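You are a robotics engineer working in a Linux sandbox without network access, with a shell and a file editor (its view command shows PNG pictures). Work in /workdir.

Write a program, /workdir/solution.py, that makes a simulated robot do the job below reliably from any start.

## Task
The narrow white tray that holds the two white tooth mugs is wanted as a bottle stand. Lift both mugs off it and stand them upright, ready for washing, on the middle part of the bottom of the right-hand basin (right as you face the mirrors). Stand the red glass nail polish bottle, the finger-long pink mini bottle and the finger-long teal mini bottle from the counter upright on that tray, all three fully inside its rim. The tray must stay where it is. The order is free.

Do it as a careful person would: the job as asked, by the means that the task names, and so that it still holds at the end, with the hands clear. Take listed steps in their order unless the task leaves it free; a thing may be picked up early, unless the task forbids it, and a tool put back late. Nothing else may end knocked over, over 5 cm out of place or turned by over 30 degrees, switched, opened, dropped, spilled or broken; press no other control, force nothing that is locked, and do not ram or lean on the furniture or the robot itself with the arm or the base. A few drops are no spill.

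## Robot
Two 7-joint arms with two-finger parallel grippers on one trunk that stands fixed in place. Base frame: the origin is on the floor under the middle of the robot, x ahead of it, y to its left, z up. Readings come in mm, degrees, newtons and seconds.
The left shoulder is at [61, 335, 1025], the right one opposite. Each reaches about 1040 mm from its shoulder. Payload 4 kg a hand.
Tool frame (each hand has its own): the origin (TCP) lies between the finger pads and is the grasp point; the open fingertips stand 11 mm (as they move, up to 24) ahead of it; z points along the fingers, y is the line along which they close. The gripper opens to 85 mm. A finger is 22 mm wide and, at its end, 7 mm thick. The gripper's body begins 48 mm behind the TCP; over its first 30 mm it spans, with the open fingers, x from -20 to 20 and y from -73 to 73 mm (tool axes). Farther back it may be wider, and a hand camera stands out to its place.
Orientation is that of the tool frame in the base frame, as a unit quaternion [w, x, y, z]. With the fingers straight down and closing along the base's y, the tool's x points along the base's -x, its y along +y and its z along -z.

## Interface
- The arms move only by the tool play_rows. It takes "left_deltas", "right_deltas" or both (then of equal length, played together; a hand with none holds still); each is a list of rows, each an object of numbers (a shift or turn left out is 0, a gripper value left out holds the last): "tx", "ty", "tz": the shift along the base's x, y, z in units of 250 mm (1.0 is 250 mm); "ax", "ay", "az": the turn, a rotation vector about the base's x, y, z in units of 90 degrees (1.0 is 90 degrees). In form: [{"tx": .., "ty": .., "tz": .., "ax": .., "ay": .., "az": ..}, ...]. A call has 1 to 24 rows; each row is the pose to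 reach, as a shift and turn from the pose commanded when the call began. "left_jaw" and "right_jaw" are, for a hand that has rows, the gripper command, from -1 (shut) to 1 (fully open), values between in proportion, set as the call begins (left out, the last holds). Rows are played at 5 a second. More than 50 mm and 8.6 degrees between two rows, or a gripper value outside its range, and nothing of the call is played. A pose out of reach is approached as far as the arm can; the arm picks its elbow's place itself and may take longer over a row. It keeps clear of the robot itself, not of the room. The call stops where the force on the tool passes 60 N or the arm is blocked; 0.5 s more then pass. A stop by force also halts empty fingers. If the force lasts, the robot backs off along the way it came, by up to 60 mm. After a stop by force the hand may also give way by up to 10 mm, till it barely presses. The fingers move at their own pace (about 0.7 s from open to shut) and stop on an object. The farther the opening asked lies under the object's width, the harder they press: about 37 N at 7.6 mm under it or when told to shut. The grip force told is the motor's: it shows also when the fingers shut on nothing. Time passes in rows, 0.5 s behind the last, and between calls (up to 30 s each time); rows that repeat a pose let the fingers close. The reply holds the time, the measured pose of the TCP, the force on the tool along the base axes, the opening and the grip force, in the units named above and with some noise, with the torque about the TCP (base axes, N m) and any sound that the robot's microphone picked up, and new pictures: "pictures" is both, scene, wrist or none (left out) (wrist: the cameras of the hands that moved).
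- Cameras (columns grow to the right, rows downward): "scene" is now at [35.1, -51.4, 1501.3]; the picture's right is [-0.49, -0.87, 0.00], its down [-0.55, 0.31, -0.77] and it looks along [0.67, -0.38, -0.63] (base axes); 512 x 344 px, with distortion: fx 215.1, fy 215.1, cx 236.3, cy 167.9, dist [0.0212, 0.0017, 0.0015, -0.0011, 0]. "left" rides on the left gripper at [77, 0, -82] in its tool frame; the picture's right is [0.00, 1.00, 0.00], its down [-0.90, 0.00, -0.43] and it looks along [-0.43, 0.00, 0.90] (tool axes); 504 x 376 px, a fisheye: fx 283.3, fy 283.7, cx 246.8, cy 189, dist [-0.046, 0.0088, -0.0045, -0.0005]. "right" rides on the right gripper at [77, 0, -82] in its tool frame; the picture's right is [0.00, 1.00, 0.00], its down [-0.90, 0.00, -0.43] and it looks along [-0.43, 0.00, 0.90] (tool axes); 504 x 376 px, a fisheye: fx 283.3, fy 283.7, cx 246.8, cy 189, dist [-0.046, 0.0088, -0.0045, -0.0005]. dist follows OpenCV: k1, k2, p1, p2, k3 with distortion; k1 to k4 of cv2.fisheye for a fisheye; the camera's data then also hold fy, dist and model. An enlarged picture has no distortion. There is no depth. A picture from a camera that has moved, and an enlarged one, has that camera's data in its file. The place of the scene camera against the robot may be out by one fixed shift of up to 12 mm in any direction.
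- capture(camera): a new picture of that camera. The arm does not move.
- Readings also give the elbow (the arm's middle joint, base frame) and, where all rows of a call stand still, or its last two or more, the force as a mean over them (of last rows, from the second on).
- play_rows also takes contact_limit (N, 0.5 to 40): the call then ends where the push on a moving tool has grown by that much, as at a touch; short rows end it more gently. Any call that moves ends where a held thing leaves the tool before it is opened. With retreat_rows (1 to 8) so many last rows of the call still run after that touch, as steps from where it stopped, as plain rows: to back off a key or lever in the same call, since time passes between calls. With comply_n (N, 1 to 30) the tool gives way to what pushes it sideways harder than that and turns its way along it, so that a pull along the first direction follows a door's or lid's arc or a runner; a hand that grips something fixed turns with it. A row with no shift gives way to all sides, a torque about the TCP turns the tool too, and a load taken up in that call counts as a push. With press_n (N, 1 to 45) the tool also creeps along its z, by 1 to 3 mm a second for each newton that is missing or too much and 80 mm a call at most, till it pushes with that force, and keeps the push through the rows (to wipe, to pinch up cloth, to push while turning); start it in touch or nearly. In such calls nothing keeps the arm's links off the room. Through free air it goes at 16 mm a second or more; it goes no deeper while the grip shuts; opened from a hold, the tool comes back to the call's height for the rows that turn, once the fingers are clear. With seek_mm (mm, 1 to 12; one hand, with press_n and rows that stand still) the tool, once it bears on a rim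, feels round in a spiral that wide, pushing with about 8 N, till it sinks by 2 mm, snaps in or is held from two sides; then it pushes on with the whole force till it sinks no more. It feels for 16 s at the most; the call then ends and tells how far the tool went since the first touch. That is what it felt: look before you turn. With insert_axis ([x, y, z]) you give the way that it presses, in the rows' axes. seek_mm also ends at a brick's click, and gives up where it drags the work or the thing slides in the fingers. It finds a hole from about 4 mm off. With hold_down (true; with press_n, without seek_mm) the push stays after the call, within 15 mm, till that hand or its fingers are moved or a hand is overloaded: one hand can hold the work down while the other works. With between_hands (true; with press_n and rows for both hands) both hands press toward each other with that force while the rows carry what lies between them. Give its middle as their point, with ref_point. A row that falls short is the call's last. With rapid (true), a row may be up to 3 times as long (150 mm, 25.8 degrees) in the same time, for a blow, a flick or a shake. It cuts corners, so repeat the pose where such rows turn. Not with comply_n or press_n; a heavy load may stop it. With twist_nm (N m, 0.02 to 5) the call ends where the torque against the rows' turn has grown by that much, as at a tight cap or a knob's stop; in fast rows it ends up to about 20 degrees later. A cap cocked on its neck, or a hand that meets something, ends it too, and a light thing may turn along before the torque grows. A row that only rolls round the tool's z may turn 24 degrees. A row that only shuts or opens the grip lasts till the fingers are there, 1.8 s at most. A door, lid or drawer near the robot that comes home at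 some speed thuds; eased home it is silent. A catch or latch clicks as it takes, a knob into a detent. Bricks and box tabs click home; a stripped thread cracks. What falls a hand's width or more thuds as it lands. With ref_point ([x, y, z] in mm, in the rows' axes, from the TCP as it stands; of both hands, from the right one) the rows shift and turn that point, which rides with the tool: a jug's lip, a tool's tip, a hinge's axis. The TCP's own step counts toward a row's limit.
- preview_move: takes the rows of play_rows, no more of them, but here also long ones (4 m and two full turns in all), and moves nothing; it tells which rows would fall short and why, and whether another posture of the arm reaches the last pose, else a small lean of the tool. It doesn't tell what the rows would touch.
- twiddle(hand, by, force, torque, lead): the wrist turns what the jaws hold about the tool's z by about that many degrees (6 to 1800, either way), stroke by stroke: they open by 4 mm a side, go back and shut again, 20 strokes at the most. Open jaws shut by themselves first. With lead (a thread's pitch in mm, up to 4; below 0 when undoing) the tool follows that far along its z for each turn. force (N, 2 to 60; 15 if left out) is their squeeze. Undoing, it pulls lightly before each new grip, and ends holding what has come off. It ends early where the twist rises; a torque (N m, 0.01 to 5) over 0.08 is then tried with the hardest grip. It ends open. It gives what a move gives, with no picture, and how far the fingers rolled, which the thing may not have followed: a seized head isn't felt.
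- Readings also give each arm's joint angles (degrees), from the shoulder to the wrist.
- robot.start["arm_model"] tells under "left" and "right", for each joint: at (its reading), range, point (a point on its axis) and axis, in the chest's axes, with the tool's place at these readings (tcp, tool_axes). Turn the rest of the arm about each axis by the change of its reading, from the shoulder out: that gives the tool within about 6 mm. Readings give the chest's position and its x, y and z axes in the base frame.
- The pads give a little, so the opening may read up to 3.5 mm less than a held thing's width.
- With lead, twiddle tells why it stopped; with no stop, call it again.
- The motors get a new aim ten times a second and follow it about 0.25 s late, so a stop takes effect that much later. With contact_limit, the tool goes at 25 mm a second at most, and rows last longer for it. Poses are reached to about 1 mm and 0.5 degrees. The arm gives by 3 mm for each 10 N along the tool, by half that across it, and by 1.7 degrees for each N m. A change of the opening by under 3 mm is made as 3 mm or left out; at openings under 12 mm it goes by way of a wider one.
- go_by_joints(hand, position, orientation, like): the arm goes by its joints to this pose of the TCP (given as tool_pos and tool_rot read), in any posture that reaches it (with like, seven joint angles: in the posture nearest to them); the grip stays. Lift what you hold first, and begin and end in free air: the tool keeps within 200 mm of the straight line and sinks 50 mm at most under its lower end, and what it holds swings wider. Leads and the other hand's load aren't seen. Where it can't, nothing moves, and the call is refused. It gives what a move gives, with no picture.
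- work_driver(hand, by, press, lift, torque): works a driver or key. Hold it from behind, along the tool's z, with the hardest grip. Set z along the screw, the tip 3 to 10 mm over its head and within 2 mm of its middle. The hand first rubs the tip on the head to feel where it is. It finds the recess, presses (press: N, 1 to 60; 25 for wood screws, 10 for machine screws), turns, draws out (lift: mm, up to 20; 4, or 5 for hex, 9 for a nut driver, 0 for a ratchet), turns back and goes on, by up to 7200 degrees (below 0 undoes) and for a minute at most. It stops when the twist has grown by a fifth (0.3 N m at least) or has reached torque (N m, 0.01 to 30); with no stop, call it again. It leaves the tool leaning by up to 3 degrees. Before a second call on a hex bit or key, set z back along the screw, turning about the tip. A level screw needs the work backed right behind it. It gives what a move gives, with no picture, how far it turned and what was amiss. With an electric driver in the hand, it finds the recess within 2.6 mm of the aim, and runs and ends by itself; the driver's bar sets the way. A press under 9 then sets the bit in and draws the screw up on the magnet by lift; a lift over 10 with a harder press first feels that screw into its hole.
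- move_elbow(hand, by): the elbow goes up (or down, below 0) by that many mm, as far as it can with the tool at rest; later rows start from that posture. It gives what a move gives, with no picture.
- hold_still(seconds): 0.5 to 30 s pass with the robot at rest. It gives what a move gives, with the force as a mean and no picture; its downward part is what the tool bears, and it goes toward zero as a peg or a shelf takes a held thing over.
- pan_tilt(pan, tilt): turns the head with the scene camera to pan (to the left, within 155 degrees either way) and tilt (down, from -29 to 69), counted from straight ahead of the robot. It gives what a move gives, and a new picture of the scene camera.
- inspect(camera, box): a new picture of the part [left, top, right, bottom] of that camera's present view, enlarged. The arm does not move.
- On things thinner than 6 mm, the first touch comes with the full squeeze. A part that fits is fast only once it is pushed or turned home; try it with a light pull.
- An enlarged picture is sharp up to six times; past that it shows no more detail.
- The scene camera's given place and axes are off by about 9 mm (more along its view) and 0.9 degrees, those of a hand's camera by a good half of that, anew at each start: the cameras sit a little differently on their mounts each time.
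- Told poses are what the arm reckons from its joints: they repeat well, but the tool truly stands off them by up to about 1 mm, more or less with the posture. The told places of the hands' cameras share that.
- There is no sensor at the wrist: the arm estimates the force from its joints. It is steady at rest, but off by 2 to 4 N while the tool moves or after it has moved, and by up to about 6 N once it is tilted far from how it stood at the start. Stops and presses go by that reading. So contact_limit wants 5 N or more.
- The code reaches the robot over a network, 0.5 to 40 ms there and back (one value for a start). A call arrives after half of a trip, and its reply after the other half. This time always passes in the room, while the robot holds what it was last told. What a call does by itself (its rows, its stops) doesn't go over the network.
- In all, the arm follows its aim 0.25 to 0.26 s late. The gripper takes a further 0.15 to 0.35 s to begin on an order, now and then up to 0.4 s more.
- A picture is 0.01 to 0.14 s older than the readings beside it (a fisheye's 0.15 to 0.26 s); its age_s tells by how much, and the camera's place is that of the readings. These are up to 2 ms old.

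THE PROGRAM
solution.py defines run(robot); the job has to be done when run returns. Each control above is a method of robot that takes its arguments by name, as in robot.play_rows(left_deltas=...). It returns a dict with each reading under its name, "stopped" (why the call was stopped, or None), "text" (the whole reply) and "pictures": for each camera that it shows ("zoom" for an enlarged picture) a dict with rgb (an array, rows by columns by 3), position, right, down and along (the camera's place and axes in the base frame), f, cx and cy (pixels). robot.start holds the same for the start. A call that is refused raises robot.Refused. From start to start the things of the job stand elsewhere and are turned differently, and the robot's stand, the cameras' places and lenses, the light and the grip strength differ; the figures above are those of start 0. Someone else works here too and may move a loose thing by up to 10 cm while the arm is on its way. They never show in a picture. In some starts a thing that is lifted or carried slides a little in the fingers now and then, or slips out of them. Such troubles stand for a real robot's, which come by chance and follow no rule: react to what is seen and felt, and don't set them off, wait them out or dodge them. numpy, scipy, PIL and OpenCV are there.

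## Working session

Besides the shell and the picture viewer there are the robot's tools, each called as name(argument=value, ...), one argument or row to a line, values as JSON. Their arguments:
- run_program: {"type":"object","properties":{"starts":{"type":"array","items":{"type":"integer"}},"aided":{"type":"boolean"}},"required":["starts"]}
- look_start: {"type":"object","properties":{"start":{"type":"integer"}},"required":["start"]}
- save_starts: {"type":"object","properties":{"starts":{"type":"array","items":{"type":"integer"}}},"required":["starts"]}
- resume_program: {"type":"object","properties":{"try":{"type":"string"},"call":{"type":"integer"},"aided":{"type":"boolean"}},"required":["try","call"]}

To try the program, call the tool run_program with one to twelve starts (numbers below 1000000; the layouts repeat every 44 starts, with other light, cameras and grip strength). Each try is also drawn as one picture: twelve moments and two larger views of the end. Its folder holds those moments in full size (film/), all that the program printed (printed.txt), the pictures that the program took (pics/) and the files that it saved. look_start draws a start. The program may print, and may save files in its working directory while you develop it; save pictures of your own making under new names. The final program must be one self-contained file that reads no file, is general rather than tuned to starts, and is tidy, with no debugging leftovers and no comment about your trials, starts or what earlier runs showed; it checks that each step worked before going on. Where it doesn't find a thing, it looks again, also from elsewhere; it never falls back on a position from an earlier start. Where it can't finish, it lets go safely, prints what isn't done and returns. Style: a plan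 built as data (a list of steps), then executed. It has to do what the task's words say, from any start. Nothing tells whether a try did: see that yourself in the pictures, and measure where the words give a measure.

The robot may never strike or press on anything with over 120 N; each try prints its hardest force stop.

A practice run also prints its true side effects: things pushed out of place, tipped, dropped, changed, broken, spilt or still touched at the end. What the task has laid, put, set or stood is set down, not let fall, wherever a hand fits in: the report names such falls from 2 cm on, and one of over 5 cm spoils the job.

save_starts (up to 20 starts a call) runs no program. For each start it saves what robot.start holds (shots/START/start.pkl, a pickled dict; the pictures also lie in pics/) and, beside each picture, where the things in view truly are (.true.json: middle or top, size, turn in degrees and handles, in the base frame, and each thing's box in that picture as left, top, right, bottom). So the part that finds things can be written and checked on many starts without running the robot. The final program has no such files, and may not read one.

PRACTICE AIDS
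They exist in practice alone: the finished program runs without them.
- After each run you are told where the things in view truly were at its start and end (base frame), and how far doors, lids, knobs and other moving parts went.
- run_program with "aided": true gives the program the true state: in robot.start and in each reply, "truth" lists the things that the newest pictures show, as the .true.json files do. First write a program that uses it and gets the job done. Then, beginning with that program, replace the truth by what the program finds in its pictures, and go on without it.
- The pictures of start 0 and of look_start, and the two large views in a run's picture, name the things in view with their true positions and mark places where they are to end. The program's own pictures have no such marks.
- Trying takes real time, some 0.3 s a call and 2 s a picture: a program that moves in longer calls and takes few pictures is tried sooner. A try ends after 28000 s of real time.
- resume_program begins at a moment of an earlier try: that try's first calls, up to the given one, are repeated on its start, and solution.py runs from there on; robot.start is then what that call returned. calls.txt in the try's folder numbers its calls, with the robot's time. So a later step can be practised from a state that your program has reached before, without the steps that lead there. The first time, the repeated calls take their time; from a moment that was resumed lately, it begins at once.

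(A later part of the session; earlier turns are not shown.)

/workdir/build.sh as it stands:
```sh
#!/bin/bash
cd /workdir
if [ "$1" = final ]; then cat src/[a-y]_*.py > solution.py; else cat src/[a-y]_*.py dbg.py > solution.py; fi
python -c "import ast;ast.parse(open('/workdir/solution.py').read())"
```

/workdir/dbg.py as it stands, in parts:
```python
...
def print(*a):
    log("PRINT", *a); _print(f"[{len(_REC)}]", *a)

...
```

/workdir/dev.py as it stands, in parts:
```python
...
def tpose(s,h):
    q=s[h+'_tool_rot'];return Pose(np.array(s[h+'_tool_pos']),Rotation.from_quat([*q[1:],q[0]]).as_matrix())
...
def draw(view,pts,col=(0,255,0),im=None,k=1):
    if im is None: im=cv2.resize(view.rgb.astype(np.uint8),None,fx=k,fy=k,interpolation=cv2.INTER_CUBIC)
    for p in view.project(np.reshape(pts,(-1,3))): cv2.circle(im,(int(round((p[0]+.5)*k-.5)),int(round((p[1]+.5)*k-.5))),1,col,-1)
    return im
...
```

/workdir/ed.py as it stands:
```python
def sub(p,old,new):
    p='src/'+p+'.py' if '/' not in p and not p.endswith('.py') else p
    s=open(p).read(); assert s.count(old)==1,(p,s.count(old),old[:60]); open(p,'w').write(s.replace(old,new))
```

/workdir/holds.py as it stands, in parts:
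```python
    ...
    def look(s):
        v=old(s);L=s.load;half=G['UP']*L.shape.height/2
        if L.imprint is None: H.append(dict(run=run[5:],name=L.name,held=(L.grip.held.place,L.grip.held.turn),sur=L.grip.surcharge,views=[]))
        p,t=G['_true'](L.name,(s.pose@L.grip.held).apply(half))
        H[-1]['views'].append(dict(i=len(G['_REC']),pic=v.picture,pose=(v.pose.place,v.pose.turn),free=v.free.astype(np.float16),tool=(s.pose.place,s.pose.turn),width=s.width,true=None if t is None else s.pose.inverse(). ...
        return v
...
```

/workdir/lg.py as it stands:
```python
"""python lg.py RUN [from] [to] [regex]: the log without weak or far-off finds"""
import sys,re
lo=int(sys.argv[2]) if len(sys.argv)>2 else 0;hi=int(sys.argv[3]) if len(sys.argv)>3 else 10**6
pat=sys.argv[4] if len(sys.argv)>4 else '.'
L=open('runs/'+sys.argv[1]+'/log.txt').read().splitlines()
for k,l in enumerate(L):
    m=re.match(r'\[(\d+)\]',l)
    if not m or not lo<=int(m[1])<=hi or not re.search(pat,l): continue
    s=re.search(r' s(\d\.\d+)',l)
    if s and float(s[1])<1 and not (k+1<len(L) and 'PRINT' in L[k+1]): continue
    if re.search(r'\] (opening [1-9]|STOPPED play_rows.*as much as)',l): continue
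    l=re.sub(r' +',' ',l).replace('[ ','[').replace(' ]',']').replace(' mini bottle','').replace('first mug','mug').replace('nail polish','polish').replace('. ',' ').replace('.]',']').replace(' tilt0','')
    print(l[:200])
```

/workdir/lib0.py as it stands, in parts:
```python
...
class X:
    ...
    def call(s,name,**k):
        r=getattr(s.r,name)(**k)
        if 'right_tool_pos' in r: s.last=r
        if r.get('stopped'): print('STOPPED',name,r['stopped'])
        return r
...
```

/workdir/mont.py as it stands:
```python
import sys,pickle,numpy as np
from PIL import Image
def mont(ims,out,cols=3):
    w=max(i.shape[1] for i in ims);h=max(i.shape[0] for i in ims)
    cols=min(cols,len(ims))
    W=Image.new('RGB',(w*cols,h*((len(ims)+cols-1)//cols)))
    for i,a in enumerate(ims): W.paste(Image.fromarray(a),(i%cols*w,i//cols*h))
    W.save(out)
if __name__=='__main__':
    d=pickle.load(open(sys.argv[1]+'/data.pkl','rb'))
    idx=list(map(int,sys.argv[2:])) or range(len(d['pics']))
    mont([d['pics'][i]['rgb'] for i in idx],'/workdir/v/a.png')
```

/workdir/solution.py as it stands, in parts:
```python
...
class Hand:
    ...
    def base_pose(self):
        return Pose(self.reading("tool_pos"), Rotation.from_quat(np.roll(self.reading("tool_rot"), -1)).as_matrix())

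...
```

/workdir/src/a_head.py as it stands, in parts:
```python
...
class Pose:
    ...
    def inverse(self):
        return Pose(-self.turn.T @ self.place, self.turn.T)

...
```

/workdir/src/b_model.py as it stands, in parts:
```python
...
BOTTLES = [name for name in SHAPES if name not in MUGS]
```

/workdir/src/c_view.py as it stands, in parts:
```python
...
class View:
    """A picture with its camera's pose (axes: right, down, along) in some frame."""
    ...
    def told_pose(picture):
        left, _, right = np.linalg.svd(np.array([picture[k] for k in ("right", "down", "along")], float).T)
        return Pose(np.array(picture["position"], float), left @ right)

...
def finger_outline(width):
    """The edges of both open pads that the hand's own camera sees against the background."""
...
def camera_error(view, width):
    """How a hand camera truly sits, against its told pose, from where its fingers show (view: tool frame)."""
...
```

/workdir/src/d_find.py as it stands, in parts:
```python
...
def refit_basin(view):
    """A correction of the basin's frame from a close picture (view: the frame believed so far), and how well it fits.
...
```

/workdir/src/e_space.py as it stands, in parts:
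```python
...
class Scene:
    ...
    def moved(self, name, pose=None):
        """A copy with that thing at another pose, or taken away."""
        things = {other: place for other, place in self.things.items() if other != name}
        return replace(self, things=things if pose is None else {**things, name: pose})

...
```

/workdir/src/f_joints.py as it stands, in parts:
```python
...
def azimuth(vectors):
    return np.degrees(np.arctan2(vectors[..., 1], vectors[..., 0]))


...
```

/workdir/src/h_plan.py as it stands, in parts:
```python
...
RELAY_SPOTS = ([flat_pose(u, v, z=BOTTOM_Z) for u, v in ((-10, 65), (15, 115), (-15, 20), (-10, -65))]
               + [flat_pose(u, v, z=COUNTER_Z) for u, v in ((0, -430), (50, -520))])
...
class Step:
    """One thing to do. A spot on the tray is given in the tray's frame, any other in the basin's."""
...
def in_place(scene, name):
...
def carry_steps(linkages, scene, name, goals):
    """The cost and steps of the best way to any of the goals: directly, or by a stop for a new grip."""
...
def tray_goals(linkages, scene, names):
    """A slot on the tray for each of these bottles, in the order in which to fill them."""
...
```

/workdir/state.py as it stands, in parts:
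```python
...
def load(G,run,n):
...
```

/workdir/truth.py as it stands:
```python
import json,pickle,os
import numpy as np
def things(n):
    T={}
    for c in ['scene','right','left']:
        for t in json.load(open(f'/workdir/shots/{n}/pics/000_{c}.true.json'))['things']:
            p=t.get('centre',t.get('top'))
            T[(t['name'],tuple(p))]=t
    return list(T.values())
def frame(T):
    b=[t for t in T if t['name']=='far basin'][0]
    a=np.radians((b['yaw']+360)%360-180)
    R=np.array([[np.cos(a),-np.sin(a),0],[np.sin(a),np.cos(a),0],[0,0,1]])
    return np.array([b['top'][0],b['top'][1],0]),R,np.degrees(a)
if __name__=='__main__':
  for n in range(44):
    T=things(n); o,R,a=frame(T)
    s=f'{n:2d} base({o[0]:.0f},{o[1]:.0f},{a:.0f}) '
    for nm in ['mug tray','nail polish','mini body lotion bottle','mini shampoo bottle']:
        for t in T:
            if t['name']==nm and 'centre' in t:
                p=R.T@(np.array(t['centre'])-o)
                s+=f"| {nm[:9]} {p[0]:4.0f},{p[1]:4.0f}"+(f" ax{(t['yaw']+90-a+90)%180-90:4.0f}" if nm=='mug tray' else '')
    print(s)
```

resume_program(
  try="021_start24",
  call=171,
  aided=true,
)

```text
start 24: the program ran to its end; ended at 545 s after 153 calls; force stops 0; side effects: none; picture: runs/023_start24/film.png
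truly, at the start (base frame, mm): tooth mug middle [849.0, 18.0, 967.0], turned 38.0 degrees; far basin top [662.0, -165.0, 827.0], turned 180.0 degrees; tooth mug middle [891.0, -35.0, 967.0], turned 38.0 degrees; mug tray middle [871.0, -9.0, 931.0], turned 38.0 degrees; mini body lotion bottle middle [707.0, -617.0, 859.0], turned -70.0 degrees; mug tray top [871.0, -9.0, 929.0], turned 38.0 degrees; mini shampoo bottle middle [615.0, -491.0, 859.0], turned 19.0 degrees
truly, at the end (base frame, mm): tooth mug middle [690.0, -271.0, 864.0], turned 17.0 degrees; far basin top [662.0, -165.0, 827.0], turned 180.0 degrees; tooth mug middle [676.0, -60.0, 864.0], turned 90.0 degrees; nail polish middle [846.0, 16.0, 964.0], turned 77.0 degrees; mug tray middle [871.0, -9.0, 931.0], turned 38.0 degrees; mini body lotion bottle middle [907.0, -41.0, 975.0], turned 47.0 degrees; mug tray top [871.0, -9.0, 929.0], turned 38.0 degrees; mini shampoo bottle middle [615.0, -491.0, 859.0], turned 19.0 degrees
truly, parts that move: far tap lever turns from 0 (shut) to 25 (open) degrees: -0 at the start, -0 to -0 on the way, -0 at the end; far basin pop-up plug slides from -9 (shut) to 3 (open) mm: -9 at the start, -9 to -9 on the way, -9 at the end; mirror door turns from 0 (shut) to 100 (open) degrees: 0 at the start, 0 to 0 on the way, 0 at the end; hair dryer button slides from 0 (shut) to 2 (open) mm: -0 at the start, -0 to -0 on the way, -0 at the end
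[120] no hand can bring the teal mini bottle to its place
[148] Not in place: teal mini bottle
calls 148 real 421s
```

resume_program(
  try="017_start10",
  call=33,
  aided=true,
)

```text
start 10: the program ran to its end; ended at 634 s after 336 calls; force stops 0; side effects: none; picture: runs/024_start10/film.png
truly, at the start (base frame, mm): tooth mug middle [847.0, 141.0, 967.0], turned 156.0 degrees; far basin top [662.0, -15.0, 827.0], turned 180.0 degrees; tooth mug middle [874.0, 202.0, 967.0], turned 156.0 degrees; nail polish middle [723.0, -400.0, 848.0], turned 78.0 degrees; mug tray middle [861.0, 173.0, 931.0], turned 156.0 degrees; mini body lotion bottle middle [810.0, -544.0, 859.0], turned 145.0 degrees; mug tray top [861.0, 173.0, 929.0], turned 156.0 degrees; mini shampoo bottle middle [688.0, -329.0, 859.0], turned -99.0 degrees; far basin pop-up plug middle [700.0, -15.0, 843.0], slid to -9.0 (shut -9.0, open 3.0); cleaning rag middle [652.0, 330.0, 825.0], its own corners [[740.0, 351.0, 816.0], [582.0, 348.0, 816.0], [584.0, 297.0, 816.0], [734.0, 311.0, 816.0]], 53% lying open; far tap lever middle [851.0, -20.0, 1051.0], turned to -0.0 degrees (shut 0.0, open 25.0)
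truly, at the end (base frame, mm): tooth mug middle [632.0, -59.0, 864.0], turned -104.0 degrees; far basin top [662.0, -15.0, 827.0], turned 180.0 degrees; tooth mug middle [689.0, -125.0, 864.0], turned 96.0 degrees; nail polish middle [869.0, 169.0, 964.0], turned 54.0 degrees; mug tray middle [861.0, 173.0, 931.0], turned 156.0 degrees; mini body lotion bottle middle [872.0, 219.0, 975.0], turned -174.0 degrees; mug tray top [861.0, 173.0, 929.0], turned 156.0 degrees; mini shampoo bottle middle [835.0, 134.0, 975.0], turned -143.0 degrees
truly, parts that move: far basin pop-up plug slides from -9 (shut) to 3 (open) mm: -9 at the start, -9 to -9 on the way, -9 at the end; far tap lever turns from 0 (shut) to 25 (open) degrees: -0 at the start, -0 to -0 on the way, -0 at the end; mirror door turns from 0 (shut) to 100 (open) degrees: 0 at the start, 0 to 0 on the way, 0 at the end; hair dryer button slides from 0 (shut) to 2 (open) mm: -0 at the start, -0 to -0 on the way, -0 at the end; near tap lever turns from 0 (shut) to 25 (open) degrees: -0 at the start, -0 to -0 on the way, -0 at the end
[331] Everything is in place.
calls 331 real 527s
```

```bash
cd /workdir && export OMP_NUM_THREADS=1 OPENBLAS_NUM_THREADS=1 && ./build.sh && python lg.py 023_start24 20 160 | cut -c1-190 | grep -v "^\[[0-9]*\] stand mug"
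```

```text
[22] lie mug [-2.4 -91.4 855.3] e0.57 c0.63 s1.36 ERR [-4.3 2.7 -8.7]
[22] lie mug [-17.3 94.5 855.3] e0.53 c0.73 s1.26 ERR [-3.4 7.9 -8.7]
[22] lie mug [-2.4 -91.4 855.3] e0.57 c0.63 s1.36 ERR [-4.3 2.7 -8.7]
[22] stand pink [251 122.6 929] e0.64 c0.95 s1.80 ERR [-1.5 4.9 0]
[28] lie polish [48.7 -415.3 827] e0.73 c0.89 s1.90 ERR [5.9 -1.4 0] tilt88
[31] lie polish [49 -414.2 827] e0.56 c0.93 s1.66 ERR [6.1 -0.2 0] tilt88
[31] in sight 1.00 score 1.66 blended ERR [6.1 -0.2 0] tilt88
[35] stand pink [258.5 110.2 929] e0.50 c0.99 s1.60 ERR [6.1 -7.5 0]
[35] stand pink [258.6 110.2 929] e0.50 c0.99 s1.60 ERR [6.2 -7.5 0]
[35] in sight 1.00 score 1.60 blended ERR [6.2 -7.5 0]
[35] tray [220.8 145.3 929] -53.06 0.64 ERR [4.3 -4.5 0] yaw -0.9
[35] SURVEY 51s {'teal m': [-35.0, -330.0, 813.0, 0], 'first ': [15.0, 106.0, 827.0, 0], 'second': [26.0, -106.0, 827.0, 0], 'pink m': [259.0, 110.0, 929.0, 0], 'nail p': [49.0, -414.0, 827.
[35] PLAN 5s [('nail p', 75.0, -440.0), ('nail p', -43.0, -7.0), ('teal m', 0.0, 0.0)]
[38] stand pink [257.7 110.9 929] e0.52 c0.99 s1.63 ERR [5.3 -6.8 0]
[38] in sight 1.00 score 1.63 blended ERR [5.6 -7 0]
[38] tray [220.6 145.1 929] -52.98 0.62 ERR [4.1 -4.6 0] yaw -0.9
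[40] TAKE polish right sur2 t50o h48 c6.8 at[29.4 -435.6 842] empty[-34, -37, 42, -67, -74, 84] loaded[0, 0, 60, 0, 0, 130]
[42] stand teal [-36.6 -326.4 813] e0.66 c0.98 s1.85 ERR [3.9 5.3 0]
[42] in sight 1.00 score 1.85 blended ERR [4.1 4.1 0]
[44] lie polish [46.9 -412.8 827] e0.52 c0.98 s1.63 ERR [5 0.4 0] tilt88
[44] in sight 1.00 score 1.63 blended ERR [5 0.4 0] tilt88
[47] lie polish [47.3 -415.2 827] e0.56 c0.94 s1.65 ERR [4.5 -1.3 0] tilt88
[47] in sight 1.00 score 1.65 blended ERR [4.5 -1.3 0] tilt88
[49] opening 0.00 -> 27.60 F [1.7 -1.9 2.4] [28.4 -436.2 841.9]
[51] imprint 353 TRUE shift [-1.1 -0.7 -1.3] tilt 88
[55] held polish n353 shift [0 0 0] swivel 0.0 q0 0.68 w27.6 TRUE shift [-0.4 -0.7 -1.2] tilt 88 (est 90.0)
[58] held polish n353 shift [0 0 0] swivel 0.0 q0 0.55 w27.6 TRUE shift [-0 -0.1 -1.3] tilt 88 (est 89.9)
[59] stand teal [-39.9 -330.5 813] e0.58 c0.78 s1.56 ERR [0.6 1.2 0]
[63] held polish n353 shift [0 0 0] swivel 0.0 q0 0.59 w27.6 TRUE shift [-0.5 0.1 -1.5] tilt 88 (est 90.2)
[63] LEAVE polish [75 -440 827] right sur2 t50o h-0 c7.0 at[46.7 -440 841.9] empty[-50, 0, 42, -100, 0, 84] loaded[0, 0, 22, -96, 0, 102]
[66] glide stopped in row 12 (right [0.3 0.5 7] F [-0.8 -1 0.8] [-34 48 -0 98 67 -28 -41]
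[71] lie polish [77.5 -443.3 827] e0.50 c0.98 s1.59 ERR [3.3 -3.4 0] tilt88
[71] in sight 1.00 score 1.59 blended ERR [3.3 -3.4 0] tilt88
[72] TAKE polish right sur2 t15u h-0 c8.9 at[48.5 -443.3 842] empty[-17, 0, 63, -34, 0, 126] loaded[0, 0, 60, -23, 0, 147]
[74] stand teal [-43.3 -323.5 813] e0.63 c0.92 s1.77 ERR [-2.7 8.2 0]
[74] stand teal [-43.3 -323.4 813] e0.63 c0.92 s1.77 ERR [-2.8 8.2 0]
[74] in sight 1.00 score 1.77 blended ERR [-2.8 8.2 0]
[75] TAKE polish right sur2 t15u h-0 c8.9 at[48.5 -443.3 842] empty[-17, 0, 63, -34, 0, 126] loaded[0, 0, 60, -23, 0, 147]
[78] lie polish [71 -435.4 827] e0.57 c0.98 s1.70 ERR [-3.3 4.8 0] tilt88
[78] lie polish [73.3 -434.4 827] e0.48 c0.98 s1.57 ERR [-0.9 5 0] tilt88
[78] in sight 1.00 score 1.57 blended ERR [-0.9 5 0] tilt88
[80] TAKE polish right sur2 t15o h1 c8.9 at[44.3 -434.8 842] empty[-17, 0, 63, -34, 0, 126] loaded[0, 0, 60, -23, 0, 147]
[82] stand teal [-39.6 -331.9 813] e0.50 c0.67 s1.34 ERR [0.9 -0.2 0]
[82] in sight 0.43 score 1.34 blended ERR [-0.3 1.9 0]
[84] lie polish [76.7 -444.6 827] e0.46 c0.98 s1.54 ERR [2.4 -3.6 0] tilt88
[84] lie polish [76.6 -444.6 827] e0.47 c0.98 s1.54 ERR [2.4 -3.6 0] tilt88
[84] in sight 1.00 score 1.54 blended ERR [2.4 -3.6 0] tilt88
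[84] route right 2.6s None
[84] route right 2.5s None
[84] route right 2.5s None
[84] route right 2.5s None
[84] route right 2.5s None
[84] route right 2.5s None
[84] route right 2.5s None
[85] TAKE polish right sur2 t15o h-2 c16.9 at[47.6 -443.7 842] empty[-17, 1, 63, -34, 1, 126] loaded[0, 0, 60, -23, 1, 147]
[88] lie polish [77.3 -443.3 827] e0.45 c0.93 s1.48 ERR [3.1 -2.8 0] tilt88
[88] in sight 1.00 score 1.48 blended ERR [3.1 -2.8 0] tilt88
[91] lie polish [75.1 -443.4 827] e0.49 c0.96 s1.56 ERR [0.9 -2.5 0] tilt88
[93] opening 0.00 -> 27.60 F [-0.3 1.3 -0.6] [45.8 -442.7 841.4]
[95] imprint 378 TRUE shift [-0.9 0.4 -0.2] tilt 88
[99] held polish n378 shift [0 0 0] swivel 0.0 q0 0.67 w27.6 TRUE shift [-0.7 0.9 -0.5] tilt 88 (est 89.9)
[103] held polish n378 shift [-0.9 0 -1.3] swivel -1.3 q0 0.31 w27.6 TRUE shift [-2.1 -0 -1.1] tilt 3 (est 1.2)
[104] stand pink [236.6 127.1 929] e0.40 c0.99 s1.44 ERR [-15.8 9.4 0]
[104] stand pink [236.7 127 929] e0.40 c0.99 s1.44 ERR [-15.7 9.3 0]
[104] in sight 1.00 score 1.44 blended ERR [5.8 -1.4 0]
[108] held polish n378 shift [-0.9 0 -1.3] swivel -0.8 q0 0.30 w27.6 TRUE shift [-2 -0.3 -0.6] tilt 1 (est 0.6)
[108] LEAVE polish [189.1 175.3 929] right sur2 t75u h-13 c9.8 at[175.1 178.5 958.3] empty[-35, 8, 54, -70, 16, 108] loaded[0, 0, 60, -85, 20, 83]
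[111] glide stopped in row 12 (right [0.7 -0.1 6] F [-1.1 -2.3 0.5] [28 67 -30 60 118 66 63]
[116] stand polish [173.2 183.5 929] e0.38 c0.94 s1.37 ERR [-18.3 8.7 0]
[116] stand polish [173.1 183.5 929] e0.38 c0.93 s1.37 ERR [-18.4 8.7 0]
[116] in sight 1.00 score 1.37 blended ERR [-3.7 4.3 0]
[120] stand pink [257.8 110.8 929] e0.50 c0.99 s1.60 ERR [5.4 -6.9 0]
[120] in sight 1.00 score 1.60 blended ERR [5.5 -6.9 0]
[120] stand polish [196.5 171.8 929] e0.59 c0.88 s1.65 ERR [5 -3 0]
[120] stand polish [196.5 171.9 929] e0.59 c0.88 s1.65 ERR [5 -3 0]
[120] in sight 1.00 score 1.65 blended ERR [5 -3 0]
[120] tray [218 143.7 929] -52.77 0.63 ERR [1.6 -6.1 0] yaw -0.6
[120] PRINT no hand can bring the teal to its place
[127] in sight 1.00 score 2.15 blended ERR [0.8 -4.1 0.5]
[127] in sight 1.00 score 2.14 blended ERR [-2.3 -7.9 0.5]
[127] stand polish [200.8 169.8 929] e0.70 c0.93 s1.88 ERR [9.3 -5.1 0]
[127] in sight 1.00 score 1.88 blended ERR [6.7 -4.5 0]
[127] stand pink [264.5 109.5 929] e0.63 c0.99 s1.81 ERR [12.1 -8.2 0]
[127] in sight 1.00 score 1.81 blended ERR [7.5 -7.6 0]
[127] stand pink [265 109.8 929] e0.64 c0.99 s1.83 ERR [12.6 -7.9 0]
[127] in sight 1.00 score 1.83 blended ERR [7.7 -7.5 0]
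[133] stand teal [-45.6 -324.7 813] e0.68 c0.94 s1.85 ERR [-5.1 7 0]
[133] in sight 1.00 score 1.85 blended ERR [-4.4 7.5 0]
[137] stand polish [196.7 171.8 929] e0.57 c0.88 s1.63 ERR [5.1 -3 0]
[137] in sight 1.00 score 1.63 blended ERR [5.5 -3.3 0]
[137] stand pink [258.3 110.3 929] e0.51 c0.99 s1.61 ERR [5.9 -7.4 0]
[137] in sight 1.00 score 1.61 blended ERR [6.6 -7.4 0]
[137] tray [218.2 143.7 929] -53.18 0.60 ERR [1.8 -6 0] yaw -1.1
[137] SURVEY 17s {'first ': [22.0, 95.0, 827.0, 0], 'second': [33.0, -120.0, 827.0, 0], 'nail p': [197.0, 172.0, 929.0, 0], 'pink m': [259.0, 110.0, 929.0, 0], 'teal m': [-45.0, -324.0, 813.
[137] PLAN 0s []
[141] stand teal [-46.2 -329.2 813] e0.53 c0.94 s1.62 ERR [-5.7 2.4 0]
[141] in sight 1.00 score 1.62 blended ERR [-5.3 3.5 0]
[141] PLAN 0s []
[144] stand teal [-45.8 -329 813] e0.55 c0.96 s1.66 ERR [-5.2 2.7 0]
[144] in sight 1.00 score 1.66 blended ERR [-5.2 2.9 0]
[144] PLAN 0s []
[147] stand teal [-46.1 -329.2 813] e0.57 c0.95 s1.69 ERR [-5.6 2.4 0]
[147] in sight 1.00 score 1.69 blended ERR [-5.5 2.5 0]
[147] PLAN 0s []
[148] PRINT Not in place: teal
```

```bash
cd /workdir && export OMP_NUM_THREADS=1 OPENBLAS_NUM_THREADS=1 && python lg.py 023_start24 0 5; python lg.py 021_start24 0 5; cat > t1.py <<'E'
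from dev import *
ims=[]
for run in ('021_start24','023_start24'):
    s,rec=pickle.load(open(f'runs/{run}/rec.pkl','rb'));p=s['pictures']['right']
    told=tpose(s,'right').inverse()@View.told_pose(p);w=s['right_gripper_width'];print(w,told.place,p.get('age_s'))
    e=camera_error(View(p,told),w);v=View(p,told@e);ims.append(draw(v,finger_outline(w)[0],k=2)[250:,100:900])
cv2.imwrite('v/a.png',np.vstack(ims)[...,::-1])
E
python t1.py
```

```text
[0] camera [0.9 -1.4 -5.6]
[0] camera [5.6 -0.8 -6]
[0] vanity [658.1 -174.5 0] -0.45 0.60
[4] refit [-3.4 15.2 0] 0.57 1.03
[4] room [654.8 -159.2 0] 0.12 TRUE at [7.2 -5.8 827] yaw 180.0
[0] camera [-0.2 -1.7 -6]
[0] camera [2 -0.1 1.2]
[0] vanity [657.4 -172.5 0] -0.54 0.47
[4] refit [3.1 8.9 0] 0.73 1.02
[4] room [660.6 -163.7 0] 0.19 TRUE at [1.4 -1.3 827] yaw 180.0
85.2 [ 76.26   0.6  -81.55] 0.2
85.2 [ 76.22   0.18 -81.57] 0.202
```

View /workdir/v/a.png

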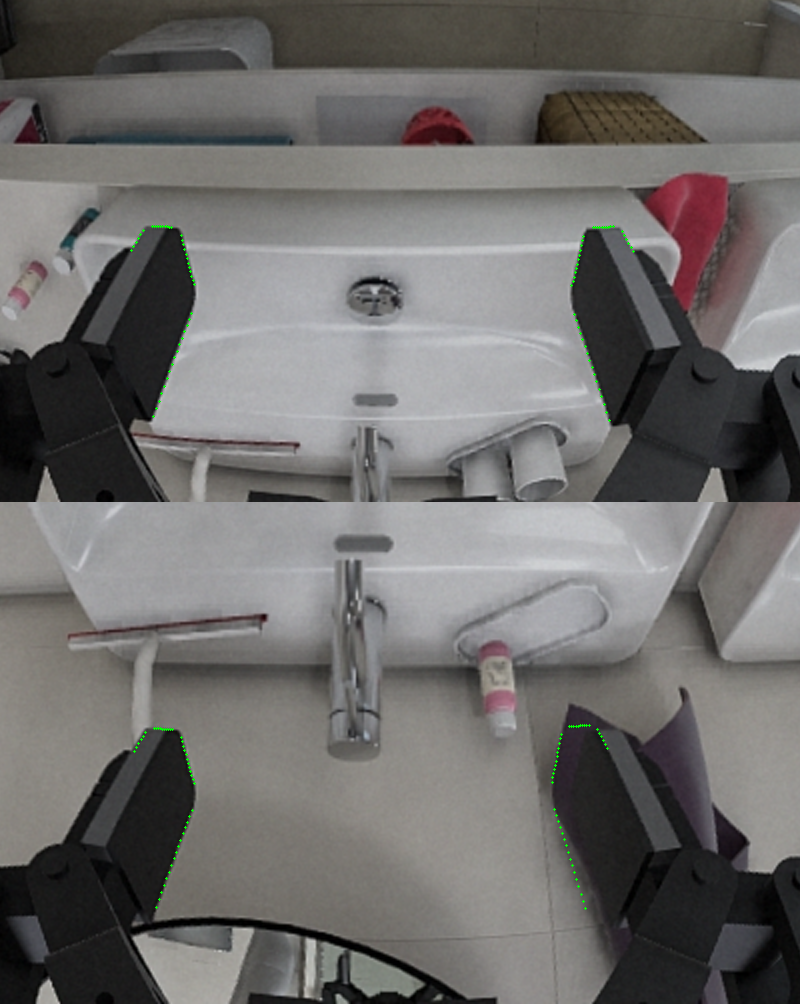

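```bash
cd /workdir && export OMP_NUM_THREADS=1 OPENBLAS_NUM_THREADS=1 && python - <<'E'
from ed import sub
sub('i_hand','''        self.wide_picture = rig.readings["pictures"][side]
        told = self.base_pose.inverse() @ View.told_pose(self.wide_picture)
        self.camera = told @ camera_error(View(self.wide_picture, told), self.width)
''','''        self.wide_picture = rig.readings["pictures"][side]
        self.camera = self.told_camera = self.base_pose.inverse() @ View.told_pose(self.wide_picture)
''')
sub('i_hand','''    # ---- looking

''','''    # ---- looking

    def calibrate(self):
        """See how the camera sits. The brighter of two pictures, pixel by pixel, keeps the open fingers alone dark."""
        picture = self.rig.call("capture", camera=self.side)["pictures"][self.side]
        both = {**picture, "rgb": np.maximum(picture["rgb"], self.wide_picture["rgb"])}
        self.camera = self.told_camera @ camera_error(View(both, self.told_camera), self.width)

''')
sub('k_job','''                correction, quality = refit_basin(hand.look())
''','''                for each in self.hands.values():
                    each.calibrate()
                correction, quality = refit_basin(hand.look())
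''')
sub('h_plan','''def make_plan(linkages, scene):
    """The steps that are still to do, as far as they can be done from here."""
    steps = []
''','''def room_making_steps(linkages, scene, bottles):
    """Steps that take a bottle off the tray again, so that it and these others can be set there in a better order."""
    for name in BOTTLES:
        if in_place(scene, name) and tray_goals(linkages, scene, bottles + [name]):
            if steps := carry_steps(linkages, scene, name, [Step("leave", name, spot) for spot in RELAY_SPOTS])[1]:
                return steps
    return []


def make_plan(linkages, scene):
    """The steps that are still to do, as far as they can be done from here."""
    steps = []
''')
sub('h_plan','''        for goal in tray_goals(linkages, scene, bottles):
            if more''','''        goals = tray_goals(linkages, scene, bottles)
        if not goals and (more := room_making_steps(linkages, scene, bottles)):
            return steps + more + make_plan(linkages, scene.moved(more[-1].name, more[-1].spot))
        for goal in goals:
            if more''')
E
cat > t1.py <<'E'
from dev import *
import state
J=state.load(globals(),'023_start24',138);t=time.time()
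print([(s.action,s.name,None if s.spot is None else s.spot.place[:2]) for s in make_plan(J.linkages,J.scene) if s.action=='leave'],time.time()-t)
for f in sorted(glob.glob('runs/02*/rec.pkl'))+sorted(glob.glob('runs/019*/rec.pkl')):
    s,rec=pickle.load(open(f,'rb'))
    n,k,r=next(x for x in rec if x[0]=='capture');h=k['camera'];p=s['pictures'][h];q=r['pictures'][h]
    told=tpose(s,h).inverse()@View.told_pose(p)
    es=[camera_error(View(x,told),85.2) for x in (p,q,{**q,'rgb':np.maximum(p['rgb'],q['rgb'])})]
    print(f[5:17],h,es[2].place,'start',es[0].place-es[2].place,'sight',es[1].place-es[2].place,[round(float(azimuth(e.turn[:,0])),2) for e in es])
E
python t1.py
```

```text
[('leave', 'nail polish', array([-15.,  20.])), ('leave', 'nail polish', array([0., 0.])), ('leave', 'teal mini bottle', array([-45.7,  -9.7]))] 11.382364988327026
020_start13/ right [-1.5  3.3 14.8] start [-0.  -0.1  0.1] sight [-0.1 -0.  -0. ] [-0.29, -0.38, -0.25]
020_start22/ right [-4.3 -8.5  5.7] start [0.  0.  0.1] sight [ 0.2 -0.  -0.2] [0.22, 0.38, 0.23]
020_start23/ left [-1.7 -3.4 -4.4] start [-0. -0.  0.] sight [ 0.3  0.1 -0.3] [-0.24, -0.02, -0.22]
020_start24/ right [ 2.  -0.1  1.2] start [-0.  0. -0.] sight [-0.   0.  -0.1] [0.03, 0.03, 0.03]
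020_start25/ right [-2.2  3.5 -7. ] start [0. 0. 0.] sight [ 0.3  0.2 -0.3] [-0.21, -0.01, -0.21]
020_start26/ left [5.3 2.8 8.4] start [ 0. -0.  0.] sight [ 0.1 -0.  -0.1] [-0.12, -0.11, -0.14]
020_start27/ right [ 2.3  4.2 -0.7] start [-0.  0.  0.] sight [ 0.1  0.  -0.2] [-0.04, -0.02, -0.04]
020_start28/ right [ 0.7 -2.2  0.8] start [-0. -0. -0.] sight [ 0.1 -0.2 -0.3] [0.04, -0.06, 0.06]
021_start24/ right [ 2.  -0.1  1.2] start [-0. -0. -0.] sight [ 0.   0.  -0.1] [0.03, 0.04, 0.03]
021_start29/ right [ 2.8  0.1 -7.5] start [-0. -0. -0.] sight [ 0.1 -0.1  0. ] [-0.61, -0.52, -0.59]
021_start30/ right [ 0.4 -0.3 -4.2] start [-0. -0.  0.] sight [ 0.  -0.  -0.1] [0.2, 0.23, 0.23]
021_start31/ right [-0.9  2.2 -1. ] start [-0. -0.  0.] sight [-0.  -0.1 -0.1] [-0.33, -0.34, -0.29]
021_start32/ right [3.1 4.3 2. ] start [-0.1 -0.   0.1] sight [-0.2 -0.1  0.3] [0.49, 0.39, 0.51]
021_start33/ left [ 0.6 -0.8  1.3] start [ 0.1 -0.1 -0. ] sight [-0.1  0.  -0.2] [0.41, 0.25, 0.28]
021_start34/ right [0.7 0.8 1.4] start [ 0.  0. -0.] sight [ 0.  0. -0.] [0.34, 0.34, 0.33]
021_start35/ right [ 0.8 -3.9  0.4] start [0. 0. 0.] sight [ 0.2  0.  -0.3] [-0.44, -0.38, -0.44]
022_start10/ left [1.1 1.  3.5] start [-0.  0. -0.] sight [ 2.  -1.5 -5.9] [0.15, -0.08, 0.18]
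023_start24/ right [ 3.6  0.7 -0.1] start [ 1.9 -1.5 -5.9] sight [-0.  -0.   0.1] [0.63, 1.01, 1.03]
024_start10/ left [ 3.  -0.6 -2.2] start [-2.   1.6  5.7] sight [ 0. -0. -0.] [0.15, -0.06, -0.06]
019_start13/ right [-1.6  3.3 14.8] start [-0.  0.  0.] sight [-0.1  0.  -0.1] [-0.29, -0.42, -0.3]
019_start15/ right [-4.1  1.1 -4.6] start [ 0. -0.  0.] sight [ 0.1  0.1 -0.3] [-0.35, -0.39, -0.35]
019_start16/ left [-2.   0.8  5.2] start [-0. -0.  0.] sight [ 0.2  0.1 -0.2] [-0.15, 0.07, -0.15]
019_start17/ right [-1.8  8.4 -0.4] start [ 0.  -0.  -0.1] sight [-0.   0.  -0.1] [0.19, 0.11, 0.19]
019_start18/ left [ 0.4 -3.8  7.1] start [ 0. -0. -0.] sight [ 0.1 -0.1 -0. ] [-0.46, -0.44, -0.51]
019_start19/ right [ 0.4 -1.4  5.8] start [-0. -0.  0.] sight [ 0.1  0.  -0.2] [0.17, 0.23, 0.18]
019_start20/ left [ 4.7 -0.3 -5.3] start [0. 0. 0.] sight [ 0.2  0.1 -0.2] [0.26, 0.44, 0.25]
019_start21/ right [  0.2  -2.9 -11.8] start [ 0. -0.  0.] sight [ 0.   0.  -0.1] [0.08, 0.11, 0.07]
```

```bash
cd /workdir && export OMP_NUM_THREADS=1 OPENBLAS_NUM_THREADS=1 && cat > t1.py <<'E'
from dev import *
ims=[]
for run,h in (('017_start10','left'),('022_start10','left'),('023_start24','right')):
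    s,rec=pickle.load(open(f'runs/{run}/rec.pkl','rb'))
    q=next(x[2]['pictures'][h] for x in rec if x[0]=='capture' and x[1]['camera']==h)
    told=tpose(s,h).inverse()@View.told_pose(s['pictures'][h]);row=[]
    for p in (s['pictures'][h],q):
        e=camera_error(View(p,told),85.2);v=View(p,told@e);im=draw(v,finger_outline(85.2)[0],k=2)[400:,130:880].copy();print(run,e.place,azimuth(e.turn[:,0]));row.append(im)
    ims.append(np.hstack(row))
cv2.imwrite('v/a.png',np.vstack(ims)[...,::-1])
E
python t1.py
```

```text
017_start10 [0.85 1.57 2.99] 0.05740388476500969
017_start10 [ 4.02  0.32 -4.59] 0.6480887296141982
022_start10 [1.03 0.97 3.49] 0.15012091874455857
022_start10 [ 3.03 -0.58 -2.37] -0.08099404569598795
023_start24 [ 5.56 -0.82 -6.02] 0.6348249115416554
023_start24 [3.6  0.68 0.01] 1.013910326228092
```

View /workdir/v/a.png

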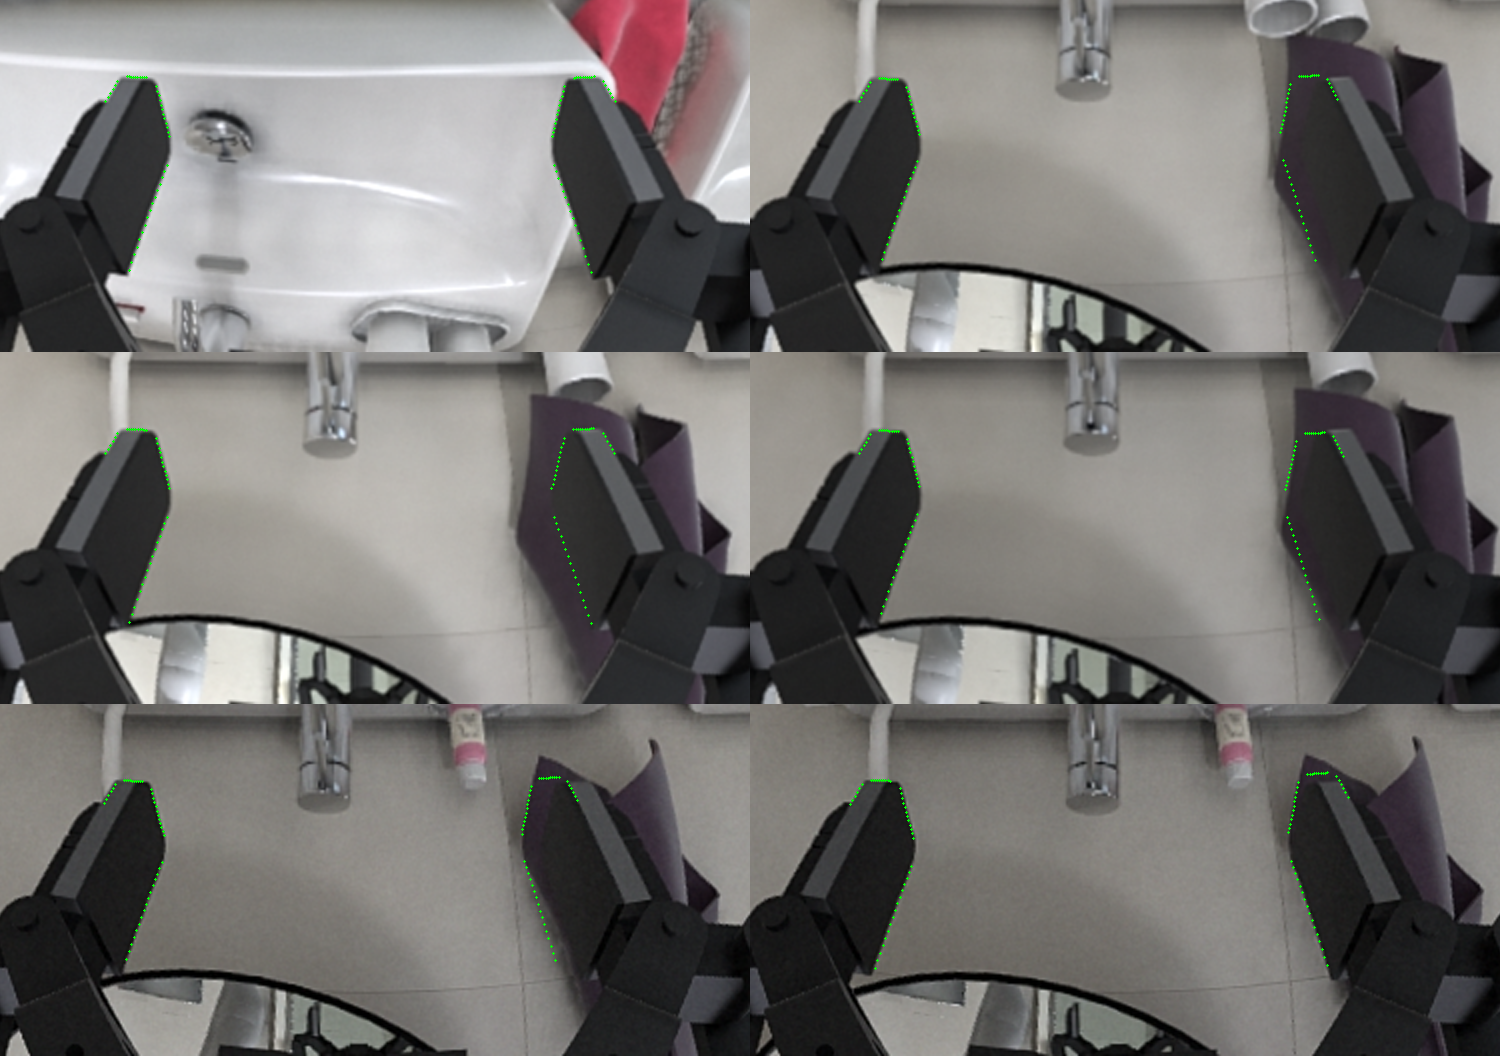

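```bash
cd /workdir && ./build.sh && python -c "import solution"
```

```text
(no output)
```

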